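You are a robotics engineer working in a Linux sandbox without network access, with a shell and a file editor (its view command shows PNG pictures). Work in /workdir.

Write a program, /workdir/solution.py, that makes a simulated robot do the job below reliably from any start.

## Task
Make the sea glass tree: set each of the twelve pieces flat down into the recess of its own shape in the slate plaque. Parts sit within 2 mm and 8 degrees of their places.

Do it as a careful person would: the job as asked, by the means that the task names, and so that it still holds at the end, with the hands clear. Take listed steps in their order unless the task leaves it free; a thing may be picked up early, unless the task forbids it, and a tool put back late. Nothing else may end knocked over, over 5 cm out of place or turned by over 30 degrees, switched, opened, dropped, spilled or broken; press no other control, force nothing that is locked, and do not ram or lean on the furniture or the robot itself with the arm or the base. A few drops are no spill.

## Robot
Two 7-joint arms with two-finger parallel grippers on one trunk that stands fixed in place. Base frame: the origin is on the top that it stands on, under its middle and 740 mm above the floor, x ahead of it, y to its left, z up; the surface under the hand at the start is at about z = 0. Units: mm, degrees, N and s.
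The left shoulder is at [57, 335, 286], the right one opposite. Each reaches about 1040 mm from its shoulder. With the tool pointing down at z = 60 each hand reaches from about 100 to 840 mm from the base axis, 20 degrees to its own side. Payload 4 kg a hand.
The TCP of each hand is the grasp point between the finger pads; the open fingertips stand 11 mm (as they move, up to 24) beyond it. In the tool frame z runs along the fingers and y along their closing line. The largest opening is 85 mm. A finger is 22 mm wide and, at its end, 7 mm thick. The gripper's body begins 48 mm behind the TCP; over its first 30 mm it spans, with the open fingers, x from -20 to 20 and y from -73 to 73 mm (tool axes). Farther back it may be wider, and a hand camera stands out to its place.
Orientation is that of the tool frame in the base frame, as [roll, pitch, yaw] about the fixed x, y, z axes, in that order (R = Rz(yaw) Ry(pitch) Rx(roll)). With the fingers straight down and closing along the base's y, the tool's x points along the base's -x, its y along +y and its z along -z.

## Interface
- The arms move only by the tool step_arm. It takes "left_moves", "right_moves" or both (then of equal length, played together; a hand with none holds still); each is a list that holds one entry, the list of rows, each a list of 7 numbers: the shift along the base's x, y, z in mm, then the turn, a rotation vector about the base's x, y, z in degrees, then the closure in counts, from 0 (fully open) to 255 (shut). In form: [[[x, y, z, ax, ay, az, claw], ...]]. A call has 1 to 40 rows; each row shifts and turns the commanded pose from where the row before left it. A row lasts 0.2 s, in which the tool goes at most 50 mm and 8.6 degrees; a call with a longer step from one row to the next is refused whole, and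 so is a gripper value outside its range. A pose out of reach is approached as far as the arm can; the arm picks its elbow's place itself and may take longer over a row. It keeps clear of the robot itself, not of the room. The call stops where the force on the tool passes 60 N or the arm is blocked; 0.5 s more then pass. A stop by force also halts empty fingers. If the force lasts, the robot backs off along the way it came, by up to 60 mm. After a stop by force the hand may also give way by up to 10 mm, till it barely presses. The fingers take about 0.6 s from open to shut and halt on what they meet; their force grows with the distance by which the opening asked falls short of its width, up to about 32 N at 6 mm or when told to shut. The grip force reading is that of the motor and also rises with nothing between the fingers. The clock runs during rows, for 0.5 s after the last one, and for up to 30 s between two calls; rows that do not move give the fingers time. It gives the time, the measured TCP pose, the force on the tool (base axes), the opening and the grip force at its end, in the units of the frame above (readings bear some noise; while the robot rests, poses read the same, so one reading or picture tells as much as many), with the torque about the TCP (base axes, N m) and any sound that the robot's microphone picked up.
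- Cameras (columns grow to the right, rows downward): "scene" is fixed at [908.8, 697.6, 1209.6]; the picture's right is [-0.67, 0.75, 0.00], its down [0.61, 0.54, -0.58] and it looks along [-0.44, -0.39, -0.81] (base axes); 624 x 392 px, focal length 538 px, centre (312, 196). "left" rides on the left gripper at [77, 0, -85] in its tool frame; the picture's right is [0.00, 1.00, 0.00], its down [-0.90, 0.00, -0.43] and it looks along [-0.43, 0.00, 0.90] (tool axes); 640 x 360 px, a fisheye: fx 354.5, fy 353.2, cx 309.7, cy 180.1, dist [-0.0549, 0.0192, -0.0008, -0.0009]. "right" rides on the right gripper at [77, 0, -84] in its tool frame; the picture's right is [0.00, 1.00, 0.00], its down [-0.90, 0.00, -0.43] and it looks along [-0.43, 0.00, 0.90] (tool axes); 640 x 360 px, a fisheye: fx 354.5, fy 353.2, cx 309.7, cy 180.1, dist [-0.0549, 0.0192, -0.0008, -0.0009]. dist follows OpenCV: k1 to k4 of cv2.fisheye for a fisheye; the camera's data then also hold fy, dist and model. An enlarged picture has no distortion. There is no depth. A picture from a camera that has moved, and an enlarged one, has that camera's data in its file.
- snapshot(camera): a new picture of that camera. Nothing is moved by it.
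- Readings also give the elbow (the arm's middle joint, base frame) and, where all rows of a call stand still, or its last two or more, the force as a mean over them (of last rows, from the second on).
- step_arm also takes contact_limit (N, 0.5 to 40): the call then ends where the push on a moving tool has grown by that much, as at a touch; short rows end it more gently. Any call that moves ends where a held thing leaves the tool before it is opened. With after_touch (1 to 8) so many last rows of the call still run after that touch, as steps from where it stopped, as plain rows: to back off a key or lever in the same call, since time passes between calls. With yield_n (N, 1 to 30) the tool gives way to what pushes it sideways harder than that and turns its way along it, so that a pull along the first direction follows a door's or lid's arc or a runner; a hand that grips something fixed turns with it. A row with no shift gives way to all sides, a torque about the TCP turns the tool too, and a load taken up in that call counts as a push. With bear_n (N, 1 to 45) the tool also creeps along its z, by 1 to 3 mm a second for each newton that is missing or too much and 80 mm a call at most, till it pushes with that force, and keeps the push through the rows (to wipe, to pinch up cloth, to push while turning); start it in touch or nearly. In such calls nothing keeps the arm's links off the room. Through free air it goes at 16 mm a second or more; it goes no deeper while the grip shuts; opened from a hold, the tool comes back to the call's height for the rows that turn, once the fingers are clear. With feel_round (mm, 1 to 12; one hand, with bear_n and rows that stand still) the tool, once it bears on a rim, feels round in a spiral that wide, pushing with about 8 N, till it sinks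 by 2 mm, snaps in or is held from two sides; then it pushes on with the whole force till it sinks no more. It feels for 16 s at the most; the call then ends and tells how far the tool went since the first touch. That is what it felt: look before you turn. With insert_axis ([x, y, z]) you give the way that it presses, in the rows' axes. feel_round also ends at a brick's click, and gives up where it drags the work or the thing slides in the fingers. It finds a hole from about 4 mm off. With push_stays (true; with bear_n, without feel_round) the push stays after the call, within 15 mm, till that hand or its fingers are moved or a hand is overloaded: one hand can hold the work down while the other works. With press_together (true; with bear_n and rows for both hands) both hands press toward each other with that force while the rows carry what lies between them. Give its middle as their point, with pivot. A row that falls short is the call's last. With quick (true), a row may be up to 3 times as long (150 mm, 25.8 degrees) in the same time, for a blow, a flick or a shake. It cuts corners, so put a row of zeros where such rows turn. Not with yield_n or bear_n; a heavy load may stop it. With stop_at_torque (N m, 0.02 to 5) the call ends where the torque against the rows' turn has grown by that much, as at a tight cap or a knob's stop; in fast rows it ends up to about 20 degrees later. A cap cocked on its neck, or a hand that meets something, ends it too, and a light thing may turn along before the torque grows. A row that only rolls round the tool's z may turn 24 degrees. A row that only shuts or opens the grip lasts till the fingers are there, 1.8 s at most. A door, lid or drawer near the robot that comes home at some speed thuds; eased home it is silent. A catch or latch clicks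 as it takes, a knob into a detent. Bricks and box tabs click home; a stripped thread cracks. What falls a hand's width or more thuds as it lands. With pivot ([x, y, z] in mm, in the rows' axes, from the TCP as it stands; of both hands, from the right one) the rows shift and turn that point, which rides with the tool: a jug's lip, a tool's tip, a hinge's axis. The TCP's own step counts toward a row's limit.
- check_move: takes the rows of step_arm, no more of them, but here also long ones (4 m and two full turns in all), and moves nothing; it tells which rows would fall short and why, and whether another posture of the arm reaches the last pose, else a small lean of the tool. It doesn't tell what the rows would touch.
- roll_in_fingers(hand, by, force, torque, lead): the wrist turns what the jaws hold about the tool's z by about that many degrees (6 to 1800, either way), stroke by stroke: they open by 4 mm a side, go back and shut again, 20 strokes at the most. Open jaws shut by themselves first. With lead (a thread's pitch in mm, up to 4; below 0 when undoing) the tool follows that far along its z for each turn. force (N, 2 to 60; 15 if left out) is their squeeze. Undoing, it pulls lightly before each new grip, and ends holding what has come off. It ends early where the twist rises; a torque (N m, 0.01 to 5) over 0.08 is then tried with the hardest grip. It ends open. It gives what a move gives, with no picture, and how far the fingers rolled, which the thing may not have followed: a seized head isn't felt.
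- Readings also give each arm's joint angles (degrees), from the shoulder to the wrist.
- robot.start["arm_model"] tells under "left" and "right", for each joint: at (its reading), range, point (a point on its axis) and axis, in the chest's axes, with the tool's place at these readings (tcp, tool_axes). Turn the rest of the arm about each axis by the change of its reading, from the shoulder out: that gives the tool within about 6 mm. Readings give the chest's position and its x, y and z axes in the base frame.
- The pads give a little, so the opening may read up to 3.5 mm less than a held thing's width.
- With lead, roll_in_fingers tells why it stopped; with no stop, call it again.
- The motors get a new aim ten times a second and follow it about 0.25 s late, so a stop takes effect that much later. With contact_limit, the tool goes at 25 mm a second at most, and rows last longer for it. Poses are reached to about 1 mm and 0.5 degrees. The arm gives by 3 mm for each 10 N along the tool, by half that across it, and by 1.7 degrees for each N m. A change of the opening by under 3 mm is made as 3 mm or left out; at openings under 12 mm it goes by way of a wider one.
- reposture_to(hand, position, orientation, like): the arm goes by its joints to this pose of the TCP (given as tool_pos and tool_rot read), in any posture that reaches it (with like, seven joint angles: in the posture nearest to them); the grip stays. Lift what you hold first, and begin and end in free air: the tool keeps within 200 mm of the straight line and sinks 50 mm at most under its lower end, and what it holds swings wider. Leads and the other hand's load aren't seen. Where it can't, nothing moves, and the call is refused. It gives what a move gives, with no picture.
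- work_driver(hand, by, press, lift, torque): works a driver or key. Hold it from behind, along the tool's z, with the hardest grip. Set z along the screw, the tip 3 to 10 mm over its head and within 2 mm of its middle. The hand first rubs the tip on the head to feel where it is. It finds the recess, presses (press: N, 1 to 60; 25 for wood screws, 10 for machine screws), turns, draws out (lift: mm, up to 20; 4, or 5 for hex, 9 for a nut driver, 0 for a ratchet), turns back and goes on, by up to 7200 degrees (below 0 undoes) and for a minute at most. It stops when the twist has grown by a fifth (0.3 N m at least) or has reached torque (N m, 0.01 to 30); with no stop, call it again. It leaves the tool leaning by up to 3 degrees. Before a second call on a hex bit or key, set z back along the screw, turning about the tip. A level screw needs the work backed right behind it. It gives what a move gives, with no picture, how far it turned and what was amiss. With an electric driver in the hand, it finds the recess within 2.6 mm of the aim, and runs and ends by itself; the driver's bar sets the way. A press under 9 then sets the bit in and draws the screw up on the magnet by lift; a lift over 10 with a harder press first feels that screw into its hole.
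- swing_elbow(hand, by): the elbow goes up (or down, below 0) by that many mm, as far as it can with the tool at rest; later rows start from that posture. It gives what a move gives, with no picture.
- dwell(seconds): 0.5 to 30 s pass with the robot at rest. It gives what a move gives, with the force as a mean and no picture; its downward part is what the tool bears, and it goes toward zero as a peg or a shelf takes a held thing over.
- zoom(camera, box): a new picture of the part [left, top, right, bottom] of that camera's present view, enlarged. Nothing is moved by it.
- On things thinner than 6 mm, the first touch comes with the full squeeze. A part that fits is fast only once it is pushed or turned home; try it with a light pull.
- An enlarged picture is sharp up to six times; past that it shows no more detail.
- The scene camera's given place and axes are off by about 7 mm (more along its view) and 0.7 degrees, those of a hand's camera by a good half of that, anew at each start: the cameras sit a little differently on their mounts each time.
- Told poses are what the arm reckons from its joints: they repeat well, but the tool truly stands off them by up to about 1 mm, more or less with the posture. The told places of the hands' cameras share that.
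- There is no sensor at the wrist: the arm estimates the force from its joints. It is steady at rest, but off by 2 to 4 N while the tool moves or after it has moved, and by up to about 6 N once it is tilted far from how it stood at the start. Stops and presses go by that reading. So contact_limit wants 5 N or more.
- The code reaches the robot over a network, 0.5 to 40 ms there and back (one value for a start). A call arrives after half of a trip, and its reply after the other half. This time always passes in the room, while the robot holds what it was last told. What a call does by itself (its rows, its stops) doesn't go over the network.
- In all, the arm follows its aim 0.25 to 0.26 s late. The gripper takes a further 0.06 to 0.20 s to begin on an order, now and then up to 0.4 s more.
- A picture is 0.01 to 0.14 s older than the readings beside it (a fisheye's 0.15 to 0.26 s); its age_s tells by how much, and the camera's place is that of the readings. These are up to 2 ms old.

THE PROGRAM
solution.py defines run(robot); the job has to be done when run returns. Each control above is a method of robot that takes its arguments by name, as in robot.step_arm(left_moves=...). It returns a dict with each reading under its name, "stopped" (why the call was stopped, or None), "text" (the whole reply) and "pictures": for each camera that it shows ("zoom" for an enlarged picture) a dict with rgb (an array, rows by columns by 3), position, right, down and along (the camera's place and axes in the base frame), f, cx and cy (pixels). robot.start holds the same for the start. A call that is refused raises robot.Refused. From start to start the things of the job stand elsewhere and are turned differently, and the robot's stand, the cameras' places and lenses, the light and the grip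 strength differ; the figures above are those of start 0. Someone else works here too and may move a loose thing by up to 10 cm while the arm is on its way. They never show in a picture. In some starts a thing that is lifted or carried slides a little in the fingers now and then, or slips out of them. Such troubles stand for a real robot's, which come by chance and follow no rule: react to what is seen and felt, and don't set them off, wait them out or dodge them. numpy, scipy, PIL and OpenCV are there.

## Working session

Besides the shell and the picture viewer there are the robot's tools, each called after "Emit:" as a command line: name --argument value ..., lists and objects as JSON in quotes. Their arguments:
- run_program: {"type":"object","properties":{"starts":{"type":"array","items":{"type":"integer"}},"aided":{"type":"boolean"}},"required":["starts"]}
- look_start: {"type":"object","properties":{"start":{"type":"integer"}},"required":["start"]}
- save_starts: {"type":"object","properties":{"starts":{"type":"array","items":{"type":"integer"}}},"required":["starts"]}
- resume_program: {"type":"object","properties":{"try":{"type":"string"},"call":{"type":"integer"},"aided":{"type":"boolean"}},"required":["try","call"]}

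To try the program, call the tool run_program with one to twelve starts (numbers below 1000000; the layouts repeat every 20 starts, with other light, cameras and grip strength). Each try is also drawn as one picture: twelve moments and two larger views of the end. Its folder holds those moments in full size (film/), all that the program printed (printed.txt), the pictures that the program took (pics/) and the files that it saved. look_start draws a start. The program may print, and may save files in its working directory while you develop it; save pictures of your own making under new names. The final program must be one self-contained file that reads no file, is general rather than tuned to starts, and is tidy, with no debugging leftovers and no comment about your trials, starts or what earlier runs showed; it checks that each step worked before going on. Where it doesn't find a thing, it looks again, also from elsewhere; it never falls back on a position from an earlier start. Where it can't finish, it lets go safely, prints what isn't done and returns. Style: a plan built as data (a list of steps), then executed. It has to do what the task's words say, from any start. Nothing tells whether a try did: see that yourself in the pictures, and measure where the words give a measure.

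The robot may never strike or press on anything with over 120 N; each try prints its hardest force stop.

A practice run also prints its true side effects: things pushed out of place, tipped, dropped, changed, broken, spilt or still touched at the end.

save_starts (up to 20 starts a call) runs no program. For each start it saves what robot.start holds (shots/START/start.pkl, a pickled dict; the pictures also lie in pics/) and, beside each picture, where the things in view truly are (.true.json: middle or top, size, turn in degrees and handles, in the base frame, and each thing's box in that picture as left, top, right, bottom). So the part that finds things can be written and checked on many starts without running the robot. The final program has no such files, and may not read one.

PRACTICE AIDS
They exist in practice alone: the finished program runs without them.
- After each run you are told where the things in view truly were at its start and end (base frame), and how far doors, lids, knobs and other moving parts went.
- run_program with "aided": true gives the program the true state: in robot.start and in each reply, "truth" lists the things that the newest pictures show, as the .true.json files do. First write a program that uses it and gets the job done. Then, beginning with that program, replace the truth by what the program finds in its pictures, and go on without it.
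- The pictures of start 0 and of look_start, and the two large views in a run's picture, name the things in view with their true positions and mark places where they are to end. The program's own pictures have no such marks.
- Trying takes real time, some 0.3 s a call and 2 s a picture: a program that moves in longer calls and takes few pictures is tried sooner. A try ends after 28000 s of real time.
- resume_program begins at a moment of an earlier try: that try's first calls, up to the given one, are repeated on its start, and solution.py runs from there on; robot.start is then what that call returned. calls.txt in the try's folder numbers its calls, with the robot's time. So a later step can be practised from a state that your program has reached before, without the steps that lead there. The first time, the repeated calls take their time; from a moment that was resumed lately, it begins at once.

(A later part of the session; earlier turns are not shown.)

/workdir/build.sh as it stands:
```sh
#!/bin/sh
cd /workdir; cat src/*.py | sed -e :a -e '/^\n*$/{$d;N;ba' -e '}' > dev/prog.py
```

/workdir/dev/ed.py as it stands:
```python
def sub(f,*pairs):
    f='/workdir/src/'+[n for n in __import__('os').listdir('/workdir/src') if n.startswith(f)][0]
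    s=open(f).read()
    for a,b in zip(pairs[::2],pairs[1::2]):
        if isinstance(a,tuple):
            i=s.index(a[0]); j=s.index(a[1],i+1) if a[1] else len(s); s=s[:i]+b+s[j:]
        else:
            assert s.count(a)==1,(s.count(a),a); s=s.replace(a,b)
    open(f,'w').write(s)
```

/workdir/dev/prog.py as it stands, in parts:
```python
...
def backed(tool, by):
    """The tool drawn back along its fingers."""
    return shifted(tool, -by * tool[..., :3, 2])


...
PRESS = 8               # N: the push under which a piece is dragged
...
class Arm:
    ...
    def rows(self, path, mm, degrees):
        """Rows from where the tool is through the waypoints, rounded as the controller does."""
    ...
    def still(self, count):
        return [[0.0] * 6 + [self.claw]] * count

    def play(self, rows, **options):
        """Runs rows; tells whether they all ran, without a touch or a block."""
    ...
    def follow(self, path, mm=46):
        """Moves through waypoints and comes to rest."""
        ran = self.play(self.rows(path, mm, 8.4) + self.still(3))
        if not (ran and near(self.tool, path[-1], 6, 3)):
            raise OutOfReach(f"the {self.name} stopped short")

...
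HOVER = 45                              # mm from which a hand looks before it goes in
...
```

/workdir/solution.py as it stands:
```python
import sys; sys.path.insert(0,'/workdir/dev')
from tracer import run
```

```bash
cd /workdir/dev; cat > e_.py <<'EOF'
from ed import sub
sub('70',
'''            arm.play(rows, bear_n=PRESS)
        arm.follow([backed(arm.tool, HOVER)])
''','''            arm.play(rows, bear_n=PRESS)
        arm.play(arm.rows([backed(arm.tool, HOVER)], 46, 8.4) + arm.still(3))
''')
EOF
python e_.py && ../build.sh && cd .. && cp dev/prog.py solution.py && cp dev/prog.py dev/v2.py && python -m py_compile solution.py && awk 'length>100' solution.py | wc -l; wc -l solution.py; cat src/30_vision.py
```

```text
0
1973 solution.py
# ---------------------------------------------------------------- pictures


class View:
    """An enlarged picture with its camera's pose and what may block its sight."""

    def __init__(self, picture, correction=np.eye(4), screens=()):
        axes = np.array([picture["right"], picture["down"], picture["along"]]).T
        self.told = pose(picture["position"], Rotation.from_matrix(axes).as_matrix())
        self.camera = self.told @ correction
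        self.focal, self.centre = picture["f"], np.array([picture["cx"], picture["cy"]])
        self.size = np.array(picture["rgb"].shape[1::-1])
        self.screens = list(screens)
        self.rgb = cv2.GaussianBlur(picture["rgb"].astype(np.float32), (0, 0), 0.9)

    @property
    def eye(self):
        return self.camera[:3, 3]

    def project(self, points):
        local = (points - self.eye) @ self.camera[:3, :3]
        return local[..., :2] / np.maximum(local[..., 2:], 1) * self.focal + self.centre

    def rays(self, pixels):
        local = (pixels - self.centre) / self.focal
        local = np.concatenate([local, np.ones_like(local[..., :1])], -1)
        return unit(local @ self.camera[:3, :3].T)

    def sample(self, points):
        """The picture's colours at a two-dimensional array of points."""
        pixels = self.project(points).astype(np.float32)
        return cv2.remap(self.rgb, pixels, None, cv2.INTER_LINEAR, borderMode=cv2.BORDER_REPLICATE)

    def sees(self, points, solids=(), margin=0.6):
        pixels = self.project(points)
        seen = np.all((pixels > 4) & (pixels < self.size - 5), -1)
        for solid in [*self.screens, *solids]:
            seen &= ~solid.hides(points, self.eye, margin)
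        return seen


def tones_of(rgb):
    """Colours as lightness, redness and blueness; shade changes only the first of these."""
    red, green, blue = np.moveaxis(np.log(rgb + 12), -1, 0)
    return np.stack([(red + green + blue) / 3, red - green, blue - green], -1)


def likeness(tones, colour):
    """How much each pixel leans to a colour; only contrasts in it have a meaning."""
    light, red, blue = np.moveaxis(tones, -1, 0)
    if colour == "green":
        return np.clip(np.minimum(-red, 0.25 * red - blue), -0.02, 0.3)
    if colour == "aqua":
        return np.clip(np.minimum(-0.45 * red - np.abs(blue) * 1.4, -0.5 * red + blue), -0.02, 0.2)
    if colour == "blue":
        return np.clip(blue + 0.12 * red + 0.08 * (light - 5), 0.05, 0.55)
    if colour == "brown":
        return np.clip(red + 0.1 * blue, 0.12, 0.45)
    if colour == "yellow":
        return np.clip(np.minimum(-0.22 * blue - 0.9 * np.abs(red - 0.04) + 0.15, -blue), 0, 0.35)
    return np.clip(0.3 * (light - 4.8) - 0.8 * np.hypot(red - 0.01, blue + 0.02), -0.2, 0.3)


# ---------------------------------------------------------------- fitting models to edges


@dataclass
class Fit:
    frame: np.ndarray
    error: float        # typical distance of the model's edges from the picture's, in mm
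    seen: float         # share of the model's edges that is in sight
    piece: Piece = None
    doubt: float = 0.0  # the error, and what else speaks against this pose


def peak_offsets(evidence, steps):
    """Where each row of evidence peaks, between its samples."""
    best = evidence[:, 1:-1].argmax(1) + 1
    before, top, after = (evidence[np.arange(len(best)), best + i] for i in (-1, 0, 1))
    between = np.clip(0.5 * (after - before) / np.maximum(2 * top - before - after, 1e-9), -1, 1)
    return steps[best] + between * (steps[1] - steps[0])


def fit_edges(views, frame, measure, reaches, freedom, slack=0.35):
    """Moves a frame till a model's edges lie on those in the pictures.

    measure(view, frame, reach) gives edge points, their normals across the line of sight, how
    far along these the picture's edge lies, and the share seen. freedom is how far the frame
    is expected to be off: three shifts and three turns, or a matrix with such moves as columns.
    """
    start, count = frame, len(views)
    freedom = np.diag(freedom) if np.ndim(freedom) == 1 else freedom
    stiffness = np.eye(6 + 3 * count) / slack ** 2
    stiffness[:6, :6] = np.linalg.inv(freedom @ freedom.T)
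    state = np.zeros(6 + 3 * count)
    for reach in reaches:
        rows, offsets, shares = [], [], []
        for i, view in enumerate(views):
            own = slice(6 + 3 * i, 9 + 3 * i)
            there = shifted(frame, state[own])
            points, normals, found, share = measure(view, there, reach)
            row = np.zeros((len(points), len(state)))
            row[:, :3] = row[:, own] = normals
            row[:, 3:6] = np.radians(np.cross(points - there[:3, 3], normals))
            rows.append(row)
            offsets.append(found)
            shares.append(share)
        rows, offsets = np.concatenate(rows), np.concatenate(offsets)
        if len(rows) < 10:
            return Fit(start, 9.0, 0.0)
        step = np.zeros(len(state))
        for scale in (1.0, 0.5, 0.25, 0.15):
            spread = max(scale * reach, 0.15)
            weights = 6 / (1 + ((offsets - rows @ step) / spread) ** 2) ** 2
            step = np.linalg.solve(rows.T @ (rows * weights[:, None]) + stiffness,
                                   rows.T @ (weights * offsets) - stiffness @ state)
        frame = nudged(frame, step[:6])
        state = np.r_[difference(start, frame), (state + step)[6:]]
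    error = np.minimum(np.abs(offsets - rows @ step), 0.8).mean()
    return Fit(frame, float(error), float(np.mean(shares)))


def measure_sides(view, frame, reach, points, normals, heights, signal, solids):
    """Finds upright sides where signal(rgb) falls outward. heights are those of the edge
    that shows where the normal points to the camera and where it points away."""
    outward = at_height(normals, 0) @ frame[:3, :3].T
    facing = np.sum(outward * (view.eye - apply(frame, at_height(points, 0))), 1) > 0
    points = apply(frame, at_height(points, np.where(facing, *heights)))
    seen = view.sees(points, solids, 1.0 + reach / 2)
    if not seen.any():
        return points[seen], outward[seen], np.zeros(0), 0.0
    points, outward = points[seen], outward[seen]
    across = unit(np.cross(np.cross(frame[:3, 2], outward), points - view.eye))
    across *= np.sign(np.sum(across * outward, 1))[:, None]
    steps = np.linspace(-reach, reach, 41)
    values = signal(view.sample(points[:, None] + steps[:, None] * across[:, None]))
    fall = -ndimage.gaussian_filter1d(values, 1.0, axis=1, order=1, mode="nearest")
    return points, across, peak_offsets(fall, steps), seen.mean()


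SURE, PASSABLE = 0.22, 0.32     # errors of fits, in mm
# How far a frame is free to move in a fit.
LEVEL = np.array([20, 20, 0.01, 0.001, 0.001, 10])
RESTING = np.array([20, 20, 0.3, 0.05, 0.05, 10])
UNTILTED = np.array([20, 20, 20, 0.001, 0.001, 10])
FREE = np.array([20, 20, 20, 10, 10, 10.0])


def fit_plaque(views, frame, pieces, seated=(), solids=(), reaches=(3, 2, 1.5, 1), freedom=LEVEL):
    """Fits the plaque by the bright floors of these pieces' recesses, or by the seated pieces."""
    points, normals, heights = [], [], []
    for piece in pieces:
        there, outward = side_points(inset(piece.recess, CLEARANCE * (piece in seated)), 2.5, 2.2)
        levels = (RECESS_LIP, RECESS_FLOOR + (THICKNESS - 1) * (piece in seated))
        points.extend(there)
        normals.extend(outward)
        heights.extend([levels] * len(there))
    points, normals, heights = np.array(points), np.array(normals), np.transpose(heights)

    def measure(view, there, reach):
        return measure_sides(view, there, reach, points, normals, heights,
                             lambda rgb: rgb.mean(-1), solids)

    return fit_edges(views, frame, measure, reaches, freedom)


def fit_board(views, frame, solids=(), reaches=(8, 4, 2, 1.5)):
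    """Fits a board by the rim of its bright, warm top."""
    points, normals = side_points(rectangle(BOARD_SIZE[0] / 2, BOARD_SIZE[1] / 2), 6, 6)

    def measure(view, there, reach):
        return measure_sides(view, there, reach, points, normals, (BOARD_SIZE[2] - 0.2,) * 2,
                             lambda rgb: rgb[..., 0], solids)

    return fit_edges(views, frame, measure, reaches, LEVEL, slack=1.0)


# ---------------------------------------------------------------- fitting pieces

TONE_WEIGHTS = np.float32([0.3, 1.3, 1.0])
SHRINK = 4


def palette(tones, count):
    """A few tones that stand for all of these."""
    tones = tones[::max(len(tones) // 1500, 1)] * TONE_WEIGHTS
    chosen = [np.median(tones, 0)]
    distances = norm(tones - chosen[0])
    for _ in range(count - 1):
        chosen.append(tones[np.argsort(distances)[int(0.985 * (len(tones) - 1))]])
        distances = np.minimum(distances, norm(tones - chosen[-1]))
    return np.array(chosen)


def belonging(tones, inner, outer):
    """From -1 to 1: whether tones are nearer to the inner palette than to the outer."""
    flat = (tones * TONE_WEIGHTS).reshape(-1, 3)
    mine, other = (np.sqrt(np.maximum(((flat ** 2).sum(1)[:, None] - 2 * flat @ p.T
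                                       + (p ** 2).sum(1)).min(1), 0)) for p in (inner, outer))
    return ((other - mine) / (other + mine + 0.02)).reshape(tones.shape[:-1])


def contour(view, piece, frame, count=72):
    """Points of the piece on its outline in a view, and the outward normals there."""
    skin = apply(frame, piece.skin)
    pixels = view.project(skin)
    hull = cv2.convexHull(pixels.astype(np.float32), returnPoints=False)[:, 0]
    hull = np.r_[hull, hull[0]]
    arc = np.r_[0, np.cumsum(norm(np.diff(pixels[hull], axis=0)))]
    places = (np.arange(count) + 0.5) / count * arc[-1]
    index = np.searchsorted(arc, places) - 1
    first, along = skin[hull[index]], np.diff(skin[hull], axis=0)[index]
    points = first + along * ((places - arc[index]) / np.diff(arc)[index])[:, None]
    normals = unit(np.cross(along, points - view.eye))
    return points, normals * np.sign(np.sum(normals * (points - frame[:3, 3]), 1))[:, None]


def fit_piece(views, piece, frame, solids=(), reaches=(3, 2, 1.5, 1.2, 1.2), freedom=FREE):
    """Fits a piece by its outline, told from its surroundings by their tones."""

    def measure(view, there, reach):
        points, normals = contour(view, piece, there)
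        seen = view.sees(points, solids) & view.sees(points - normals, solids)
        if seen.sum() < 8:
            return points[:0], normals[:0], np.zeros(0), 0.0
        points, normals = points[seen], normals[seen]
        middle = there[:3, 3] + 0 * points
        deep = points - 0.6 * reach * normals
        inner = deep[:, None] + np.linspace(0, 0.8, 8)[:, None] * (middle - deep)[:, None]
        outer = points[:, None] + (0.6 * reach + np.arange(8) * 0.5)[:, None] * normals[:, None]
        inner, outer = (palette(tones_of(view.sample(places)).reshape(-1, 3), count)
                        for places, count in ((inner, 8), (outer, 14)))
        steps = np.linspace(-reach, reach, 33)
        rgb = view.sample(points[:, None] + steps[:, None] * normals[:, None])
        region = np.cumsum(belonging(tones_of(rgb), inner, outer), 1) * (steps[1] - steps[0])
        change = norm(ndimage.gaussian_filter1d(rgb, 1.0, axis=1, order=1, mode="nearest"))
        change /= change.max(1, keepdims=True) + 1e-6
        return points, normals, peak_offsets(region + 0.8 * change, steps), seen.mean()

    fit = fit_edges(views, frame, measure, reaches, freedom)
    fit.piece, fit.doubt = piece, fit.error
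    return fit


def fit_held(view, piece, expected, tool, freedom):
    """Fits a piece in the fingers, with this freedom in the tool's axes; where that does not
    convince, the ways in which it may have slid are tried too."""
    axes = np.kron(np.eye(2), tool[:3, :3])
    fit = fit_piece([view], piece, expected, freedom=axes * freedom)
    if fit.error < SURE:
        return fit
    slid = [nudged(expected, np.r_[shift * tool[:3, 0], spin * expected[:3, 2]])
            for shift, spin in combinations((-4, 0, 4), (-24, -12, 0, 12, 24)).T]
    loosely = axes * np.maximum(freedom, (4, 0.5, 2, 2, 10, 10))
    other = min((fit_piece([view], piece, frame, freedom=loosely) for frame in slid),
                key=lambda other: other.error)
    return other if other.error < 0.6 * fit.error else fit


def blob(view, colour, point):
    """The pixels of the coloured thing that shows near a point, or None."""
    tones = tones_of(cv2.resize(view.rgb, tuple(view.size // SHRINK), interpolation=cv2.INTER_AREA))
    rows, columns = np.indices(tones.shape[:2])
    pixels = np.stack([columns, rows], -1) * SHRINK + (SHRINK - 1) / 2
    rays = view.rays(pixels)
    there = view.eye + rays * norm(point - view.eye)
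    free = view.sees(there, margin=1.5)
    away = norm(there - point)
    score = cv2.GaussianBlur(likeness(tones, colour), (0, 0), 1.5)
    if (free & (away < 14)).sum() < 30 or (free & (away > 30)).sum() < 30:
        return None
    top = np.percentile(score[free & (away < 14)], 85)
    ground = np.percentile(score[free & (away > 30)], 80)
    mask = free & (score > (top + ground) / 2)
    for _ in range(3):
        labels = ndimage.label(ndimage.binary_opening(mask & (away < 36), iterations=2))[0]
        votes = np.bincount(labels[away < 14], minlength=2)
        if votes[1:].max() < 10:
            return None
        mask = labels == votes[1:].argmax() + 1
        core = ndimage.binary_erosion(mask, iterations=2)
        middle = there[mask].mean(0)
        around = (free & (norm(there - middle) > 20) & ~ndimage.binary_dilation(mask, iterations=8)
                  & (score < (top + ground) / 2))
        if core.sum() < 10 or around.sum() < 30:
            return None
        kept = mask
        mask = free & (belonging(tones, palette(tones[core], 6), palette(tones[around], 20)) > 0)
    return pixels[kept]


def trial_rotations():
    """Rotations spread over all the ways a piece can lie, stand or lean."""
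    tips = [(0, 0), (180, 0)]
    for tilt in range(18, 180, 18):
        count = int(20 * np.sin(np.radians(tilt))) + 1
        tips += [(tilt, heading) for heading in np.linspace(0, 360, count, endpoint=False)]
    tilt, heading = np.array(tips).T
    tipped = turn(Z, heading) @ turn(Y, tilt)
    return (tipped[:, None] @ turn(Z, np.arange(0, 360, 15))).reshape(-1, 3, 3)


TRIAL_ROTATIONS = trial_rotations()


def touching_poses(piece, normals, offsets, count=5):
    """Poses in which a piece best touches some planes from within, with their costs."""
    corners = np.r_[at_height(piece.tips, -5.5), at_height(piece.tips, 5.1)]

    def misfit(rotations, places):
        turned = corners @ np.swapaxes(rotations, 1, 2)
        heights = turned @ normals.T
        levers = np.take_along_axis(turned, heights.argmax(1)[..., None], 1)
        return offsets - heights.max(1) - places @ normals.T, levers

    def cost(gaps):
        return np.log1p((gaps / np.where(gaps > 0, 0.8, 1.2)) ** 2).mean(1)

    rotations = TRIAL_ROTATIONS
    gaps = misfit(rotations, np.zeros((len(rotations), 3)))[0]
    places = gaps @ np.linalg.pinv(normals).T
    best = np.argsort(cost(gaps - places @ normals.T))[:150]
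    rotations, places = rotations[best], places[best]
    for _ in range(8):
        gaps, levers = misfit(rotations, places)
        rows = np.concatenate([np.broadcast_to(normals, levers.shape),
                               np.radians(np.cross(levers, normals))], -1)
        weighted = np.swapaxes(rows / (1 + gaps ** 2)[..., None], 1, 2)
        steps = np.linalg.solve(weighted @ rows + 0.02 * np.eye(6), weighted @ gaps[..., None])
        rotations, places = turn(steps[:, 3:, 0]) @ rotations, places + steps[:, :3, 0]
    costs, frames, result = cost(misfit(rotations, places)[0]), pose(places, rotations), []
    for i in np.argsort(costs):
        if not any(near(frames[i], other, 99, 20) for _, other in result):
            result.append((costs[i], frames[i]))
            if len(result) == count:
                break
    return result


def blob_guesses(views, pieces, point, count):
    """Pieces and poses that fill the outlines of the coloured thing near a point."""
    normals, offsets = [], []
    for view in views:
        pixels = blob(view, pieces[0].colour, point)
        if pixels is not None:
            spokes = turn(Z, np.arange(0, 360, 15))[:, :2, 0]
            touching = pixels[(pixels @ spokes.T).argmax(0)] + spokes * SHRINK / 2
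            beside = touching + spokes[:, ::-1] * (-1, 1)
            normals.append(unit(np.cross(view.rays(beside), view.rays(touching))))
            offsets.append(normals[-1] @ view.eye)
    if len(normals) < 2:
        return []
    normals, offsets = np.concatenate(normals), np.concatenate(offsets)
    found = [(cost, piece, frame) for piece in pieces
             for cost, frame in touching_poses(piece, normals, offsets, count)]
    return [(piece, frame) for _, piece, frame in sorted(found, key=lambda guess: guess[0])[:count]]


def edge_field(views, cells, height):
    """How clearly the views show an edge at each cell of a level, and which way it runs: as a
    vector at twice the angle of its normal."""
    total = 0
    for view in views:
        points = np.dstack([cells, np.full(cells.shape[:2], height)])
        rgb = cv2.GaussianBlur(view.sample(points), (0, 0), 1.0)
        slopes = np.gradient(rgb, axis=0) + 1j * np.gradient(rgb, axis=1)
        power = (np.abs(slopes) ** 2).sum(-1)
        edges = (slopes ** 2).sum(-1) / (power + 8 * np.median(power) + 0.1)
        total = total + view.sees(points) * edges / len(views)
    return cv2.GaussianBlur(np.dstack([total.real, total.imag]).astype(np.float32), (0, 0), 1.8)


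def flat_guesses(views, pieces, point, count=4):
    """Pieces and poses in which they lie flat with their upper rims on edges in the views."""
    line, found = np.arange(-48, 48.1, 0.5), []
    cells = point[:2] + np.stack(np.meshgrid(line, line, indexing="ij"), -1)
    for level in (0, BOARD_SIZE[2] - 0.5):
        edges = edge_field(views, cells, level + THICKNESS - 1)[::2, ::2]
        for piece, tip, yaw in itertools.product(pieces, (0, 180), range(0, 360, 5)):
            rotation = turn(Z, yaw) @ turn(X, tip)
            points, normals = (part @ rotation[:2, :2].T for part in piece.rim)
            doubled = (normals @ (1, 1j)) ** 2
            pattern = np.zeros((61, 61, 2), np.float32)
            rim_cells = tuple(np.round(points.T + 30).astype(int))
            np.add.at(pattern, rim_cells, np.c_[doubled.real, doubled.imag])
            scores = cv2.matchTemplate(edges, pattern, cv2.TM_CCORR) / len(points)
            row, column = np.unravel_index(scores.argmax(), scores.shape)
            x, y = cells[2 * (row + 30), 2 * (column + 30)]
            found.append((scores.max(), piece, pose((x, y, level + THICKNESS / 2), rotation)))
    result = []
    for _, piece, frame in sorted(found, key=lambda guess: -guess[0]):
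        if not any(piece is other and near(frame, there, 6, 20) for other, there in result):
            result.append((piece, frame))
            if len(result) == count:
                break
    return result


def level_at(point, supports):
    """The height of the surface under a point."""
    under = [solid for solid in supports if solid.outside(point * (1, 1, 0)) < 2]
    return max(solid.corners[:, 2].max() for solid in under)


def resting_pose(piece, frame, supports):
    """The pose near this one in which the piece lies on a face or stands on a side, or None."""
    downs = np.r_[[Z, -Z], at_height(piece.normals, 0)]
    leans = angle(downs @ frame[:3, :3].T, -Z) / np.where(downs[:, 2] == 0, 22, 35)
    down, (x, y, z) = downs[leans.argmin()], frame[:3, 3]
    height = level_at(frame[:3, 3], supports) + (piece.skin @ down).max()
    if leans.min() > 1 or abs(z - height) > 7:
        return None
    return pose((x, y, height), turn(swing(frame[:3, :3] @ down, -Z)) @ frame[:3, :3])


def gap_below(piece, frame, supports):
    """How far the piece floats clear of its supports; negative where it is sunk into one."""
    skin = apply(frame, piece.skin)
    return min(solid.outside(skin).min() for solid in supports)


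def refine(views, piece, frame, supports, solids):
    """The more likely of a free fit and one that rests on a support; None if it is sunk in."""
    solids = supports[1:] + solids
    fit = fit_piece(views, piece, frame, solids)
    gap = gap_below(piece, fit.frame, supports)
    fit.doubt = 1.15 * fit.error + 0.04 * np.clip(abs(gap) - 0.5, 1, 3.5)
    resting = resting_pose(piece, fit.frame, supports)
    if resting is not None:
        rested = fit_piece(views, piece, resting, solids, freedom=RESTING)
        fit = min(fit, rested, key=lambda other: other.doubt)
    return fit if gap_below(piece, fit.frame, supports) > -7 else None


def recognise(views, pieces, point, supports, solids):
    """Fits of these pieces, all of one colour, to the thing near a point; the best first.
    The search widens till one of them is sure."""
    searches = (lambda: blob_guesses(views, pieces, point, 6),
                lambda: flat_guesses(views, pieces, point),
                lambda: blob_guesses(views, pieces, point, 24)[6:])
    fits = []
    for search in searches:
        fits += filter(None, (refine(views, *guess, supports, solids) for guess in search()))
        if any(fit.doubt < SURE for fit in fits):
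            break
    return sorted(fits, key=lambda fit: fit.doubt)
```

Emit:
run_program --starts '[200,201,202,203,204,205,206,207,208,209,210,211]'

```text
start 200: the program ran to its end; ended at 750 s after 544 calls; force stops 0; side effects: none; picture: runs/021_start200/film.png
truly, at the start (base frame, mm): slate plaque middle [315.0, 115.0, 8.0], turned 90.0 degrees; sea glass piece middle [398.0, -151.0, 25.0], turned 152.0 degrees; sea glass piece middle [477.0, -161.0, 15.0], turned 60.0 degrees; sea glass piece middle [337.0, 363.0, 25.0], turned 68.0 degrees; sea glass piece middle [208.0, -151.0, 25.0], turned 147.0 degrees; sea glass piece middle [214.0, 291.0, 25.0], turned 116.0 degrees; sea glass piece middle [197.0, 428.0, 16.0], turned -16.0 degrees; sea glass piece middle [401.0, 482.0, 7.0], turned 138.0 degrees; sea glass piece middle [502.0, 424.0, 7.0], turned 118.0 degrees; sea glass piece middle [240.0, -257.0, 7.0], turned 1.0 degrees; sea glass piece middle [312.0, -229.0, 7.0], turned -175.0 degrees; sea glass piece middle [292.0, -35.0, 7.0], turned -50.0 degrees; sea glass piece middle [288.0, 361.0, 25.0], turned 106.0 degrees; second glass board middle [330.0, 360.0, 9.0], turned 90.0 degrees; first glass board middle [330.0, -130.0, 9.0], turned 90.0 degrees
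truly, at the end (base frame, mm): slate plaque middle [315.0, 115.0, 8.0], turned 90.0 degrees; sea glass piece middle [201.0, 115.0, 18.0], turned 90.0 degrees; sea glass piece middle [247.0, 116.0, 18.0], turned 89.0 degrees; sea glass piece middle [294.0, 87.0, 18.0], turned 90.0 degrees; sea glass piece middle [291.0, 144.0, 18.0], turned 91.0 degrees; sea glass piece middle [335.0, 60.0, 18.0], turned 90.0 degrees; sea glass piece middle [339.0, 115.0, 18.0], turned 90.0 degrees; sea glass piece middle [338.0, 170.0, 18.0], turned 90.0 degrees; sea glass piece middle [381.0, 34.0, 18.0], turned 90.0 degrees; sea glass piece middle [383.0, 89.0, 18.0], turned 90.0 degrees; sea glass piece middle [384.0, 143.0, 18.0], turned 90.0 degrees; sea glass piece middle [381.0, 200.0, 18.0], turned 90.0 degrees; sea glass piece middle [429.0, 114.0, 18.0], turned 90.0 degrees; first glass board middle [330.0, -130.0, 9.0], turned 90.0 degrees; second glass board middle [330.0, 360.0, 9.0], turned 90.0 degrees
All twelve pieces sit in their recesses.

start 201: the program ran to its end; ended at 1243 s after 893 calls; force stops 0; side effects: none; picture: runs/021_start201/film.png
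truly, at the start (base frame, mm): slate plaque middle [269.0, -45.0, 8.0], turned 90.0 degrees; sea glass piece middle [208.0, -210.0, 25.0], turned 120.0 degrees; sea glass piece middle [426.0, -271.0, 7.0], turned 170.0 degrees; sea glass piece middle [237.0, 108.0, 13.0], turned 1.0 degrees; sea glass piece middle [339.0, -312.0, 25.0], turned -155.0 degrees; sea glass piece middle [165.0, 83.0, 7.0], turned 49.0 degrees; sea glass piece middle [170.0, 194.0, 25.0], turned 30.0 degrees; sea glass piece middle [364.0, 338.0, 7.0], turned 36.0 degrees; sea glass piece middle [449.0, 217.0, 7.0], turned -73.0 degrees; sea glass piece middle [147.0, -332.0, 18.0], turned -64.0 degrees; sea glass piece middle [334.0, -254.0, 25.0], turned -139.0 degrees; sea glass piece middle [114.0, -215.0, 7.0], turned -140.0 degrees; sea glass piece middle [410.0, 111.0, 7.0], turned -135.0 degrees; first glass board middle [275.0, -272.0, 9.0], turned 90.0 degrees; second glass board middle [280.0, 210.0, 9.0], turned 90.0 degrees
truly, at the end (base frame, mm): slate plaque middle [269.0, -45.0, 8.0], turned 90.0 degrees; sea glass piece middle [156.0, -45.0, 18.0], turned 90.0 degrees; sea glass piece middle [201.0, -47.0, 18.0], turned 90.0 degrees; sea glass piece middle [248.0, -73.0, 18.0], turned 90.0 degrees; sea glass piece middle [247.0, -16.0, 18.0], turned 90.0 degrees; sea glass piece middle [290.0, -101.0, 18.0], turned 90.0 degrees; sea glass piece middle [294.0, -45.0, 18.0], turned 89.0 degrees; sea glass piece middle [292.0, 10.0, 18.0], turned 89.0 degrees; sea glass piece middle [335.0, -128.0, 18.0], turned 91.0 degrees; sea glass piece middle [338.0, -72.0, 18.0], turned 90.0 degrees; sea glass piece middle [339.0, -18.0, 18.0], turned 90.0 degrees; sea glass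 piece middle [336.0, 39.0, 18.0], turned 90.0 degrees; sea glass piece middle [383.0, -46.0, 18.0], turned 90.0 degrees; first glass board middle [275.0, -272.0, 9.0], turned 90.0 degrees; second glass board middle [280.0, 210.0, 9.0], turned 90.0 degrees
pick (right arm, white wedge): the fingers did not close on it as planned
seat (right arm): it has slipped out of the fingers
hand over (left arm): it has shifted in the fingers
pick (right arm, white block): the fingers did not close on it as planned
seat (left arm): it has slipped out of the fingers
All twelve pieces sit in their recesses.

start 202: the program ran to its end; ended at 843 s after 615 calls; force stops 0; side effects: none; picture: runs/021_start202/film.png
truly, at the start (base frame, mm): slate plaque middle [253.0, 52.0, 8.0], turned -87.0 degrees; sea glass piece middle [318.0, -196.0, 25.0], turned -9.0 degrees; sea glass piece middle [435.0, -205.0, 25.0], turned 140.0 degrees; sea glass piece middle [323.0, 287.0, 25.0], turned 162.0 degrees; sea glass piece middle [284.0, -279.0, 22.0], turned 69.0 degrees; sea glass piece middle [258.0, 309.0, 25.0], turned -65.0 degrees; sea glass piece middle [344.0, 234.0, 17.0], turned -81.0 degrees; sea glass piece middle [405.0, 417.0, 25.0], turned -54.0 degrees; sea glass piece middle [498.0, 316.0, 7.0], turned 99.0 degrees; sea glass piece middle [327.0, -137.0, 25.0], turned -162.0 degrees; sea glass piece middle [374.0, -75.0, 11.0], turned 20.0 degrees; sea glass piece middle [241.0, -175.0, 25.0], turned -169.0 degrees; sea glass piece middle [323.0, 373.0, 25.0], turned -35.0 degrees; first glass board middle [330.0, -180.0, 9.0], turned 90.0 degrees; second glass board middle [315.0, 326.0, 9.0], turned 101.0 degrees
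truly, at the end (base frame, mm): slate plaque middle [253.0, 52.0, 8.0], turned -87.0 degrees; sea glass piece middle [368.0, 57.0, 18.0], turned -88.0 degrees; sea glass piece middle [321.0, 56.0, 18.0], turned -88.0 degrees; sea glass piece middle [273.0, 80.0, 18.0], turned -87.0 degrees; sea glass piece middle [278.0, 23.0, 18.0], turned -87.0 degrees; sea glass piece middle [229.0, 107.0, 18.0], turned -87.0 degrees; sea glass piece middle [230.0, 50.0, 18.0], turned -87.0 degrees; sea glass piece middle [233.0, -5.0, 18.0], turned -87.0 degrees; sea glass piece middle [183.0, 130.0, 18.0], turned -87.0 degrees; sea glass piece middle [184.0, 75.0, 18.0], turned -87.0 degrees; sea glass piece middle [186.0, 20.0, 18.0], turned -88.0 degrees; sea glass piece middle [191.0, -36.0, 18.0], turned -87.0 degrees; sea glass piece middle [140.0, 47.0, 18.0], turned -87.0 degrees; second glass board middle [315.0, 326.0, 9.0], turned 101.0 degrees; first glass board middle [330.0, -180.0, 9.0], turned 90.0 degrees
seat (left arm): the plaque is not seen where it was
seat (left arm): the plaque is not seen where it was
All twelve pieces sit in their recesses.

start 203: the program ran to its end; ended at 1042 s after 701 calls; force stops 0; side effects: none; picture: runs/021_start203/film.png
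truly, at the start (base frame, mm): slate plaque middle [265.0, 65.0, 8.0], turned 90.0 degrees; sea glass piece middle [166.0, -84.0, 14.0], turned 169.0 degrees; sea glass piece middle [421.0, -169.0, 7.0], turned -80.0 degrees; sea glass piece middle [264.0, 235.0, 25.0], turned 93.0 degrees; sea glass piece middle [197.0, -284.0, 7.0], turned 180.0 degrees; sea glass piece middle [200.0, 226.0, 25.0], turned -28.0 degrees; sea glass piece middle [209.0, 403.0, 8.0], turned -164.0 degrees; sea glass piece middle [318.0, 421.0, 7.0], turned -168.0 degrees; sea glass piece middle [357.0, 341.0, 25.0], turned 121.0 degrees; sea glass piece middle [276.0, -210.0, 25.0], turned 147.0 degrees; sea glass piece middle [316.0, -76.0, 7.0], turned -15.0 degrees; sea glass piece middle [223.0, -173.0, 25.0], turned 80.0 degrees; sea glass piece middle [150.0, 351.0, 25.0], turned 41.0 degrees; first glass board middle [280.0, -180.0, 9.0], turned 90.0 degrees; second glass board middle [252.0, 301.0, 9.0], turned 95.0 degrees
truly, at the end (base frame, mm): slate plaque middle [265.0, 65.0, 8.0], turned 90.0 degrees; sea glass piece middle [150.0, 66.0, 18.0], turned 90.0 degrees; sea glass piece middle [198.0, 65.0, 18.0], turned 90.0 degrees; sea glass piece middle [244.0, 38.0, 18.0], turned 90.0 degrees; sea glass piece middle [242.0, 94.0, 18.0], turned 90.0 degrees; sea glass piece middle [287.0, 9.0, 18.0], turned 89.0 degrees; sea glass piece middle [289.0, 65.0, 18.0], turned 90.0 degrees; sea glass piece middle [288.0, 120.0, 18.0], turned 90.0 degrees; sea glass piece middle [331.0, -17.0, 18.0], turned 91.0 degrees; sea glass piece middle [333.0, 39.0, 18.0], turned 90.0 degrees; sea glass piece middle [334.0, 93.0, 18.0], turned 90.0 degrees; sea glass piece middle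 [330.0, 150.0, 18.0], turned 90.0 degrees; sea glass piece middle [379.0, 64.0, 18.0], turned 90.0 degrees; second glass board middle [252.0, 301.0, 9.0], turned 95.0 degrees; first glass board middle [280.0, -180.0, 9.0], turned 90.0 degrees
lay down (right arm): it has slipped out of the fingers
pick (left arm, aqua hexagon): the fingers did not close on it as planned
All twelve pieces sit in their recesses.

start 204: the program ran to its end; ended at 872 s after 582 calls; force stops 0; side effects: none; picture: runs/021_start204/film.png
truly, at the start (base frame, mm): slate plaque middle [265.0, 15.0, 8.0], turned 90.0 degrees; sea glass piece middle [286.0, -134.0, 7.0], turned 117.0 degrees; sea glass piece middle [383.0, -366.0, 15.0], turned -2.0 degrees; sea glass piece middle [379.0, 217.0, 11.0], turned 158.0 degrees; sea glass piece middle [258.0, -305.0, 25.0], turned -94.0 degrees; sea glass piece middle [259.0, 262.0, 25.0], turned -13.0 degrees; sea glass piece middle [225.0, 332.0, 25.0], turned 7.0 degrees; sea glass piece middle [369.0, 347.0, 25.0], turned -156.0 degrees; sea glass piece middle [366.0, 423.0, 7.0], turned -88.0 degrees; sea glass piece middle [179.0, -272.0, 25.0], turned -114.0 degrees; sea glass piece middle [257.0, -252.0, 25.0], turned -97.0 degrees; sea glass piece middle [189.0, -173.0, 25.0], turned -65.0 degrees; sea glass piece middle [149.0, 322.0, 25.0], turned 63.0 degrees; second glass board middle [261.0, 302.0, 9.0], turned 98.0 degrees; first glass board middle [284.0, -247.0, 9.0], turned 84.0 degrees
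truly, at the end (base frame, mm): slate plaque middle [265.0, 15.0, 8.0], turned 90.0 degrees; sea glass piece middle [151.0, 16.0, 18.0], turned 90.0 degrees; sea glass piece middle [197.0, 15.0, 18.0], turned 89.0 degrees; sea glass piece middle [243.0, -12.0, 18.0], turned 90.0 degrees; sea glass piece middle [242.0, 44.0, 18.0], turned 91.0 degrees; sea glass piece middle [287.0, -41.0, 18.0], turned 90.0 degrees; sea glass piece middle [289.0, 15.0, 18.0], turned 90.0 degrees; sea glass piece middle [289.0, 71.0, 18.0], turned 90.0 degrees; sea glass piece middle [331.0, -67.0, 18.0], turned 90.0 degrees; sea glass piece middle [332.0, -12.0, 18.0], turned 90.0 degrees; sea glass piece middle [334.0, 43.0, 18.0], turned 90.0 degrees; sea glass piece middle [331.0, 100.0, 18.0], turned 90.0 degrees; sea glass piece middle [378.0, 14.0, 18.0], turned 90.0 degrees; first glass board middle [284.0, -247.0, 9.0], turned 84.0 degrees; second glass board middle [261.0, 302.0, 9.0], turned 98.0 degrees
pick (left arm, blue sail): the fingers did not close on it as planned
All twelve pieces sit in their recesses.

start 205: the program ran to its end; ended at 672 s after 496 calls; force stops 0; side effects: none; picture: runs/021_start205/film.png
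truly, at the start (base frame, mm): slate plaque middle [309.0, -104.0, 8.0], turned 88.0 degrees; sea glass piece middle [389.0, -372.0, 25.0], turned -116.0 degrees; sea glass piece middle [484.0, -389.0, 7.0], turned 84.0 degrees; sea glass piece middle [191.0, 102.0, 7.0], turned 62.0 degrees; sea glass piece middle [331.0, -371.0, 25.0], turned 83.0 degrees; sea glass piece middle [178.0, 154.0, 7.0], turned 133.0 degrees; sea glass piece middle [278.0, 157.0, 25.0], turned -41.0 degrees; sea glass piece middle [427.0, 267.0, 7.0], turned -88.0 degrees; sea glass piece middle [427.0, 156.0, 25.0], turned 142.0 degrees; sea glass piece middle [267.0, -383.0, 25.0], turned -40.0 degrees; sea glass piece middle [371.0, -287.0, 25.0], turned -105.0 degrees; sea glass piece middle [274.0, -273.0, 25.0], turned 113.0 degrees; sea glass piece middle [288.0, 36.0, 7.0], turned -48.0 degrees; first glass board middle [333.0, -333.0, 9.0], turned 87.0 degrees; second glass board middle [330.0, 160.0, 9.0], turned 90.0 degrees
truly, at the end (base frame, mm): slate plaque middle [309.0, -104.0, 8.0], turned 88.0 degrees; sea glass piece middle [196.0, -99.0, 18.0], turned 88.0 degrees; sea glass piece middle [241.0, -102.0, 18.0], turned 88.0 degrees; sea glass piece middle [287.0, -130.0, 18.0], turned 88.0 degrees; sea glass piece middle [287.0, -73.0, 18.0], turned 89.0 degrees; sea glass piece middle [328.0, -160.0, 18.0], turned 88.0 degrees; sea glass piece middle [334.0, -104.0, 18.0], turned 87.0 degrees; sea glass piece middle [334.0, -49.0, 18.0], turned 89.0 degrees; sea glass piece middle [373.0, -187.0, 18.0], turned 88.0 degrees; sea glass piece middle [377.0, -133.0, 18.0], turned 88.0 degrees; sea glass piece middle [379.0, -79.0, 18.0], turned 88.0 degrees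; sea glass piece middle [378.0, -21.0, 18.0], turned 88.0 degrees; sea glass piece middle [423.0, -108.0, 18.0], turned 88.0 degrees; second glass board middle [330.0, 160.0, 9.0], turned 90.0 degrees; first glass board middle [333.0, -333.0, 9.0], turned 87.0 degrees
All twelve pieces sit in their recesses.

start 206: the program ran to its end; ended at 647 s after 481 calls; force stops 0; side effects: none; picture: runs/021_start206/film.png
truly, at the start (base frame, mm): slate plaque middle [317.0, -18.0, 8.0], turned 87.0 degrees; sea glass piece middle [455.0, -248.0, 17.0], turned -90.0 degrees; sea glass piece middle [477.0, -307.0, 7.0], turned -172.0 degrees; sea glass piece middle [337.0, 188.0, 25.0], turned 147.0 degrees; sea glass piece middle [193.0, -174.0, 9.0], turned 97.0 degrees; sea glass piece middle [211.0, 259.0, 18.0], turned 175.0 degrees; sea glass piece middle [330.0, 286.0, 25.0], turned -98.0 degrees; sea glass piece middle [415.0, 264.0, 25.0], turned 160.0 degrees; sea glass piece middle [434.0, 335.0, 7.0], turned 126.0 degrees; sea glass piece middle [324.0, -332.0, 25.0], turned -115.0 degrees; sea glass piece middle [265.0, -369.0, 18.0], turned 80.0 degrees; sea glass piece middle [255.0, -209.0, 25.0], turned -77.0 degrees; sea glass piece middle [231.0, 332.0, 7.0], turned -2.0 degrees; second glass board middle [338.0, 227.0, 9.0], turned 87.0 degrees; first glass board middle [326.0, -274.0, 9.0], turned 92.0 degrees
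truly, at the end (base frame, mm): slate plaque middle [317.0, -18.0, 8.0], turned 87.0 degrees; sea glass piece middle [204.0, -12.0, 18.0], turned 87.0 degrees; sea glass piece middle [249.0, -16.0, 18.0], turned 87.0 degrees; sea glass piece middle [294.0, -44.0, 18.0], turned 87.0 degrees; sea glass piece middle [297.0, 12.0, 18.0], turned 86.0 degrees; sea glass piece middle [336.0, -75.0, 18.0], turned 87.0 degrees; sea glass piece middle [341.0, -20.0, 18.0], turned 87.0 degrees; sea glass piece middle [343.0, 35.0, 18.0], turned 87.0 degrees; sea glass piece middle [379.0, -103.0, 18.0], turned 87.0 degrees; sea glass piece middle [385.0, -49.0, 18.0], turned 88.0 degrees; sea glass piece middle [388.0, 6.0, 18.0], turned 88.0 degrees; sea glass piece middle [388.0, 62.0, 18.0], turned 87.0 degrees; sea glass piece middle [430.0, -25.0, 18.0], turned 87.0 degrees; first glass board middle [326.0, -274.0, 9.0], turned 92.0 degrees; second glass board middle [338.0, 227.0, 9.0], turned 87.0 degrees
All twelve pieces sit in their recesses.

start 207: the program ran to its end; ended at 738 s after 522 calls; force stops 0; side effects: none; picture: runs/021_start207/film.png
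truly, at the start (base frame, mm): slate plaque middle [253.0, -38.0, 8.0], turned -79.0 degrees; sea glass piece middle [390.0, -258.0, 25.0], turned 140.0 degrees; sea glass piece middle [400.0, -379.0, 25.0], turned 2.0 degrees; sea glass piece middle [199.0, 188.0, 25.0], turned 74.0 degrees; sea glass piece middle [278.0, -396.0, 25.0], turned 112.0 degrees; sea glass piece middle [189.0, 81.0, 7.0], turned 37.0 degrees; sea glass piece middle [298.0, 236.0, 25.0], turned 124.0 degrees; sea glass piece middle [436.0, 198.0, 7.0], turned -64.0 degrees; sea glass piece middle [355.0, 170.0, 25.0], turned 70.0 degrees; sea glass piece middle [224.0, -379.0, 25.0], turned -168.0 degrees; sea glass piece middle [293.0, -200.0, 7.0], turned 179.0 degrees; sea glass piece middle [212.0, -318.0, 25.0], turned -78.0 degrees; sea glass piece middle [289.0, 155.0, 25.0], turned -31.0 degrees; second glass board middle [280.0, 210.0, 9.0], turned 90.0 degrees; first glass board middle [289.0, -319.0, 9.0], turned 95.0 degrees
truly, at the end (base frame, mm): slate plaque middle [253.0, -38.0, 8.0], turned -79.0 degrees; sea glass piece middle [365.0, -17.0, 18.0], turned -80.0 degrees; sea glass piece middle [320.0, -25.0, 18.0], turned -79.0 degrees; sea glass piece middle [270.0, -7.0, 18.0], turned -80.0 degrees; sea glass piece middle [281.0, -62.0, 18.0], turned -78.0 degrees; sea glass piece middle [222.0, 13.0, 18.0], turned -79.0 degrees; sea glass piece middle [229.0, -42.0, 18.0], turned -80.0 degrees; sea glass piece middle [240.0, -97.0, 18.0], turned -80.0 degrees; sea glass piece middle [172.0, 30.0, 18.0], turned -79.0 degrees; sea glass piece middle [181.0, -24.0, 18.0], turned -81.0 degrees; sea glass piece middle [190.0, -78.0, 18.0], turned -78.0 degrees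; sea glass piece middle [204.0, -134.0, 18.0], turned -79.0 degrees; sea glass piece middle [141.0, -59.0, 18.0], turned -79.0 degrees; second glass board middle [280.0, 210.0, 9.0], turned 90.0 degrees; first glass board middle [289.0, -319.0, 9.0], turned 95.0 degrees
All twelve pieces sit in their recesses.

start 208: the program ran to its end; ended at 874 s after 613 calls; force stops 0; side effects: none; picture: runs/021_start208/film.png
truly, at the start (base frame, mm): slate plaque middle [290.0, 68.0, 8.0], turned -88.0 degrees; sea glass piece middle [213.0, -207.0, 25.0], turned 11.0 degrees; sea glass piece middle [465.0, -210.0, 7.0], turned 59.0 degrees; sea glass piece middle [329.0, 348.0, 25.0], turned 132.0 degrees; sea glass piece middle [471.0, -86.0, 7.0], turned -6.0 degrees; sea glass piece middle [426.0, 217.0, 18.0], turned -96.0 degrees; sea glass piece middle [266.0, 407.0, 7.0], turned 179.0 degrees; sea glass piece middle [425.0, 433.0, 7.0], turned -84.0 degrees; sea glass piece middle [473.0, 384.0, 7.0], turned 80.0 degrees; sea glass piece middle [269.0, -91.0, 17.0], turned 31.0 degrees; sea glass piece middle [376.0, -255.0, 25.0], turned 13.0 degrees; sea glass piece middle [312.0, -250.0, 25.0], turned -84.0 degrees; sea glass piece middle [337.0, 208.0, 7.0], turned 178.0 degrees; second glass board middle [330.0, 310.0, 9.0], turned 90.0 degrees; first glass board middle [329.0, -188.0, 9.0], turned 88.0 degrees
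truly, at the end (base frame, mm): slate plaque middle [290.0, 68.0, 8.0], turned -88.0 degrees; sea glass piece middle [404.0, 73.0, 18.0], turned -88.0 degrees; sea glass piece middle [358.0, 71.0, 18.0], turned -87.0 degrees; sea glass piece middle [311.0, 96.0, 18.0], turned -88.0 degrees; sea glass piece middle [314.0, 39.0, 18.0], turned -88.0 degrees; sea glass piece middle [267.0, 123.0, 18.0], turned -88.0 degrees; sea glass piece middle [266.0, 67.0, 18.0], turned -88.0 degrees; sea glass piece middle [270.0, 12.0, 18.0], turned -87.0 degrees; sea glass piece middle [220.0, 147.0, 18.0], turned -88.0 degrees; sea glass piece middle [222.0, 92.0, 18.0], turned -88.0 degrees; sea glass piece middle [222.0, 38.0, 18.0], turned -87.0 degrees; sea glass piece middle [227.0, -19.0, 18.0], turned -87.0 degrees; sea glass piece middle [176.0, 64.0, 18.0], turned -87.0 degrees; first glass board middle [329.0, -188.0, 9.0], turned 88.0 degrees; second glass board middle [330.0, 310.0, 9.0], turned 90.0 degrees
pick (right arm, green tip): it no longer lies as it did
All twelve pieces sit in their recesses.

start 209: the program ran to its end; ended at 1131 s after 708 calls; force stops 0; side effects: none; picture: runs/021_start209/film.png
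truly, at the start (base frame, mm): slate plaque middle [265.0, 15.0, 8.0], turned 90.0 degrees; sea glass piece middle [366.0, -197.0, 25.0], turned -101.0 degrees; sea glass piece middle [358.0, -370.0, 7.0], turned -112.0 degrees; sea glass piece middle [233.0, 188.0, 25.0], turned 161.0 degrees; sea glass piece middle [171.0, -342.0, 12.0], turned -13.0 degrees; sea glass piece middle [139.0, 175.0, 7.0], turned -6.0 degrees; sea glass piece middle [309.0, 160.0, 8.0], turned -14.0 degrees; sea glass piece middle [431.0, 347.0, 7.0], turned -141.0 degrees; sea glass piece middle [410.0, 260.0, 18.0], turned -11.0 degrees; sea glass piece middle [220.0, -303.0, 25.0], turned -55.0 degrees; sea glass piece middle [333.0, -279.0, 25.0], turned -145.0 degrees; sea glass piece middle [203.0, -163.0, 25.0], turned -67.0 degrees; sea glass piece middle [338.0, 294.0, 25.0], turned -33.0 degrees; first glass board middle [279.0, -248.0, 9.0], turned 85.0 degrees; second glass board middle [280.0, 260.0, 9.0], turned 90.0 degrees
truly, at the end (base frame, mm): slate plaque middle [265.0, 15.0, 8.0], turned 90.0 degrees; sea glass piece middle [151.0, 15.0, 18.0], turned 89.0 degrees; sea glass piece middle [196.0, 15.0, 18.0], turned 91.0 degrees; sea glass piece middle [243.0, -12.0, 18.0], turned 90.0 degrees; sea glass piece middle [242.0, 44.0, 18.0], turned 89.0 degrees; sea glass piece middle [286.0, -40.0, 18.0], turned 90.0 degrees; sea glass piece middle [289.0, 14.0, 18.0], turned 90.0 degrees; sea glass piece middle [287.0, 70.0, 18.0], turned 91.0 degrees; sea glass piece middle [331.0, -67.0, 18.0], turned 90.0 degrees; sea glass piece middle [332.0, -12.0, 18.0], turned 90.0 degrees; sea glass piece middle [334.0, 42.0, 18.0], turned 90.0 degrees; sea glass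 piece middle [331.0, 99.0, 18.0], turned 90.0 degrees; sea glass piece middle [379.0, 14.0, 18.0], turned 90.0 degrees; first glass board middle [279.0, -248.0, 9.0], turned 85.0 degrees
All twelve pieces sit in their recesses.

start 210: the program ran to its end; ended at 704 s after 507 calls; force stops 0; side effects: none; picture: runs/021_start210/film.png
truly, at the start (base frame, mm): slate plaque middle [310.0, -53.0, 8.0], turned 86.0 degrees; sea glass piece middle [436.0, -248.0, 25.0], turned -113.0 degrees; sea glass piece middle [438.0, -331.0, 25.0], turned -147.0 degrees; sea glass piece middle [260.0, 158.0, 25.0], turned 32.0 degrees; sea glass piece middle [302.0, -312.0, 25.0], turned -155.0 degrees; sea glass piece middle [340.0, 105.0, 15.0], turned -114.0 degrees; sea glass piece middle [273.0, 257.0, 25.0], turned -127.0 degrees; sea glass piece middle [463.0, 164.0, 7.0], turned 68.0 degrees; sea glass piece middle [412.0, 191.0, 25.0], turned -11.0 degrees; sea glass piece middle [165.0, -302.0, 7.0], turned 128.0 degrees; sea glass piece middle [372.0, -236.0, 25.0], turned 54.0 degrees; sea glass piece middle [296.0, -388.0, 7.0], turned -178.0 degrees; sea glass piece middle [195.0, 249.0, 16.0], turned 80.0 degrees; second glass board middle [328.0, 210.0, 9.0], turned 82.0 degrees; first glass board middle [330.0, -280.0, 9.0], turned 90.0 degrees
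truly, at the end (base frame, mm): slate plaque middle [310.0, -53.0, 8.0], turned 86.0 degrees; sea glass piece middle [196.0, -46.0, 18.0], turned 86.0 degrees; sea glass piece middle [243.0, -49.0, 18.0], turned 86.0 degrees; sea glass piece middle [287.0, -79.0, 18.0], turned 86.0 degrees; sea glass piece middle [289.0, -22.0, 18.0], turned 86.0 degrees; sea glass piece middle [327.0, -110.0, 18.0], turned 87.0 degrees; sea glass piece middle [335.0, -54.0, 18.0], turned 86.0 degrees; sea glass piece middle [337.0, 2.0, 18.0], turned 86.0 degrees; sea glass piece middle [371.0, -139.0, 18.0], turned 86.0 degrees; sea glass piece middle [376.0, -83.0, 18.0], turned 86.0 degrees; sea glass piece middle [381.0, -29.0, 18.0], turned 86.0 degrees; sea glass piece middle [382.0, 27.0, 18.0], turned 86.0 degrees; sea glass piece middle [423.0, -61.0, 18.0], turned 85.0 degrees; first glass board middle [330.0, -280.0, 9.0], turned 90.0 degrees; second glass board middle [328.0, 210.0, 9.0], turned 82.0 degrees
All twelve pieces sit in their recesses.

start 211: the program ran to its end; ended at 722 s after 516 calls; force stops 0; side effects: none; picture: runs/021_start211/film.png
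truly, at the start (base frame, mm): slate plaque middle [304.0, -19.0, 8.0], turned 92.0 degrees; sea glass piece middle [364.0, -213.0, 25.0], turned -45.0 degrees; sea glass piece middle [400.0, -406.0, 7.0], turned -7.0 degrees; sea glass piece middle [313.0, 186.0, 25.0], turned 89.0 degrees; sea glass piece middle [355.0, -319.0, 25.0], turned -82.0 degrees; sea glass piece middle [380.0, 147.0, 25.0], turned -10.0 degrees; sea glass piece middle [176.0, 203.0, 10.0], turned 68.0 degrees; sea glass piece middle [500.0, 246.0, 7.0], turned 137.0 degrees; sea glass piece middle [450.0, 182.0, 11.0], turned -95.0 degrees; sea glass piece middle [273.0, -343.0, 25.0], turned 177.0 degrees; sea glass piece middle [255.0, -252.0, 25.0], turned 66.0 degrees; sea glass piece middle [247.0, -187.0, 19.0], turned -45.0 degrees; sea glass piece middle [243.0, 343.0, 7.0], turned 3.0 degrees; second glass board middle [318.0, 212.0, 9.0], turned 88.0 degrees; first glass board middle [330.0, -280.0, 9.0], turned 90.0 degrees
truly, at the end (base frame, mm): slate plaque middle [304.0, -19.0, 8.0], turned 92.0 degrees; sea glass piece middle [190.0, -23.0, 18.0], turned 92.0 degrees; sea glass piece middle [236.0, -22.0, 18.0], turned 92.0 degrees; sea glass piece middle [283.0, -47.0, 18.0], turned 93.0 degrees; sea glass piece middle [281.0, 10.0, 18.0], turned 92.0 degrees; sea glass piece middle [327.0, -73.0, 18.0], turned 92.0 degrees; sea glass piece middle [329.0, -17.0, 18.0], turned 93.0 degrees; sea glass piece middle [325.0, 38.0, 18.0], turned 92.0 degrees; sea glass piece middle [374.0, -98.0, 18.0], turned 92.0 degrees; sea glass piece middle [373.0, -43.0, 18.0], turned 92.0 degrees; sea glass piece middle [372.0, 12.0, 18.0], turned 92.0 degrees; sea glass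 piece middle [366.0, 68.0, 18.0], turned 93.0 degrees; sea glass piece middle [418.0, -16.0, 18.0], turned 92.0 degrees; first glass board middle [330.0, -280.0, 9.0], turned 90.0 degrees; second glass board middle [318.0, 212.0, 9.0], turned 88.0 degrees
All twelve pieces sit in their recesses.
```

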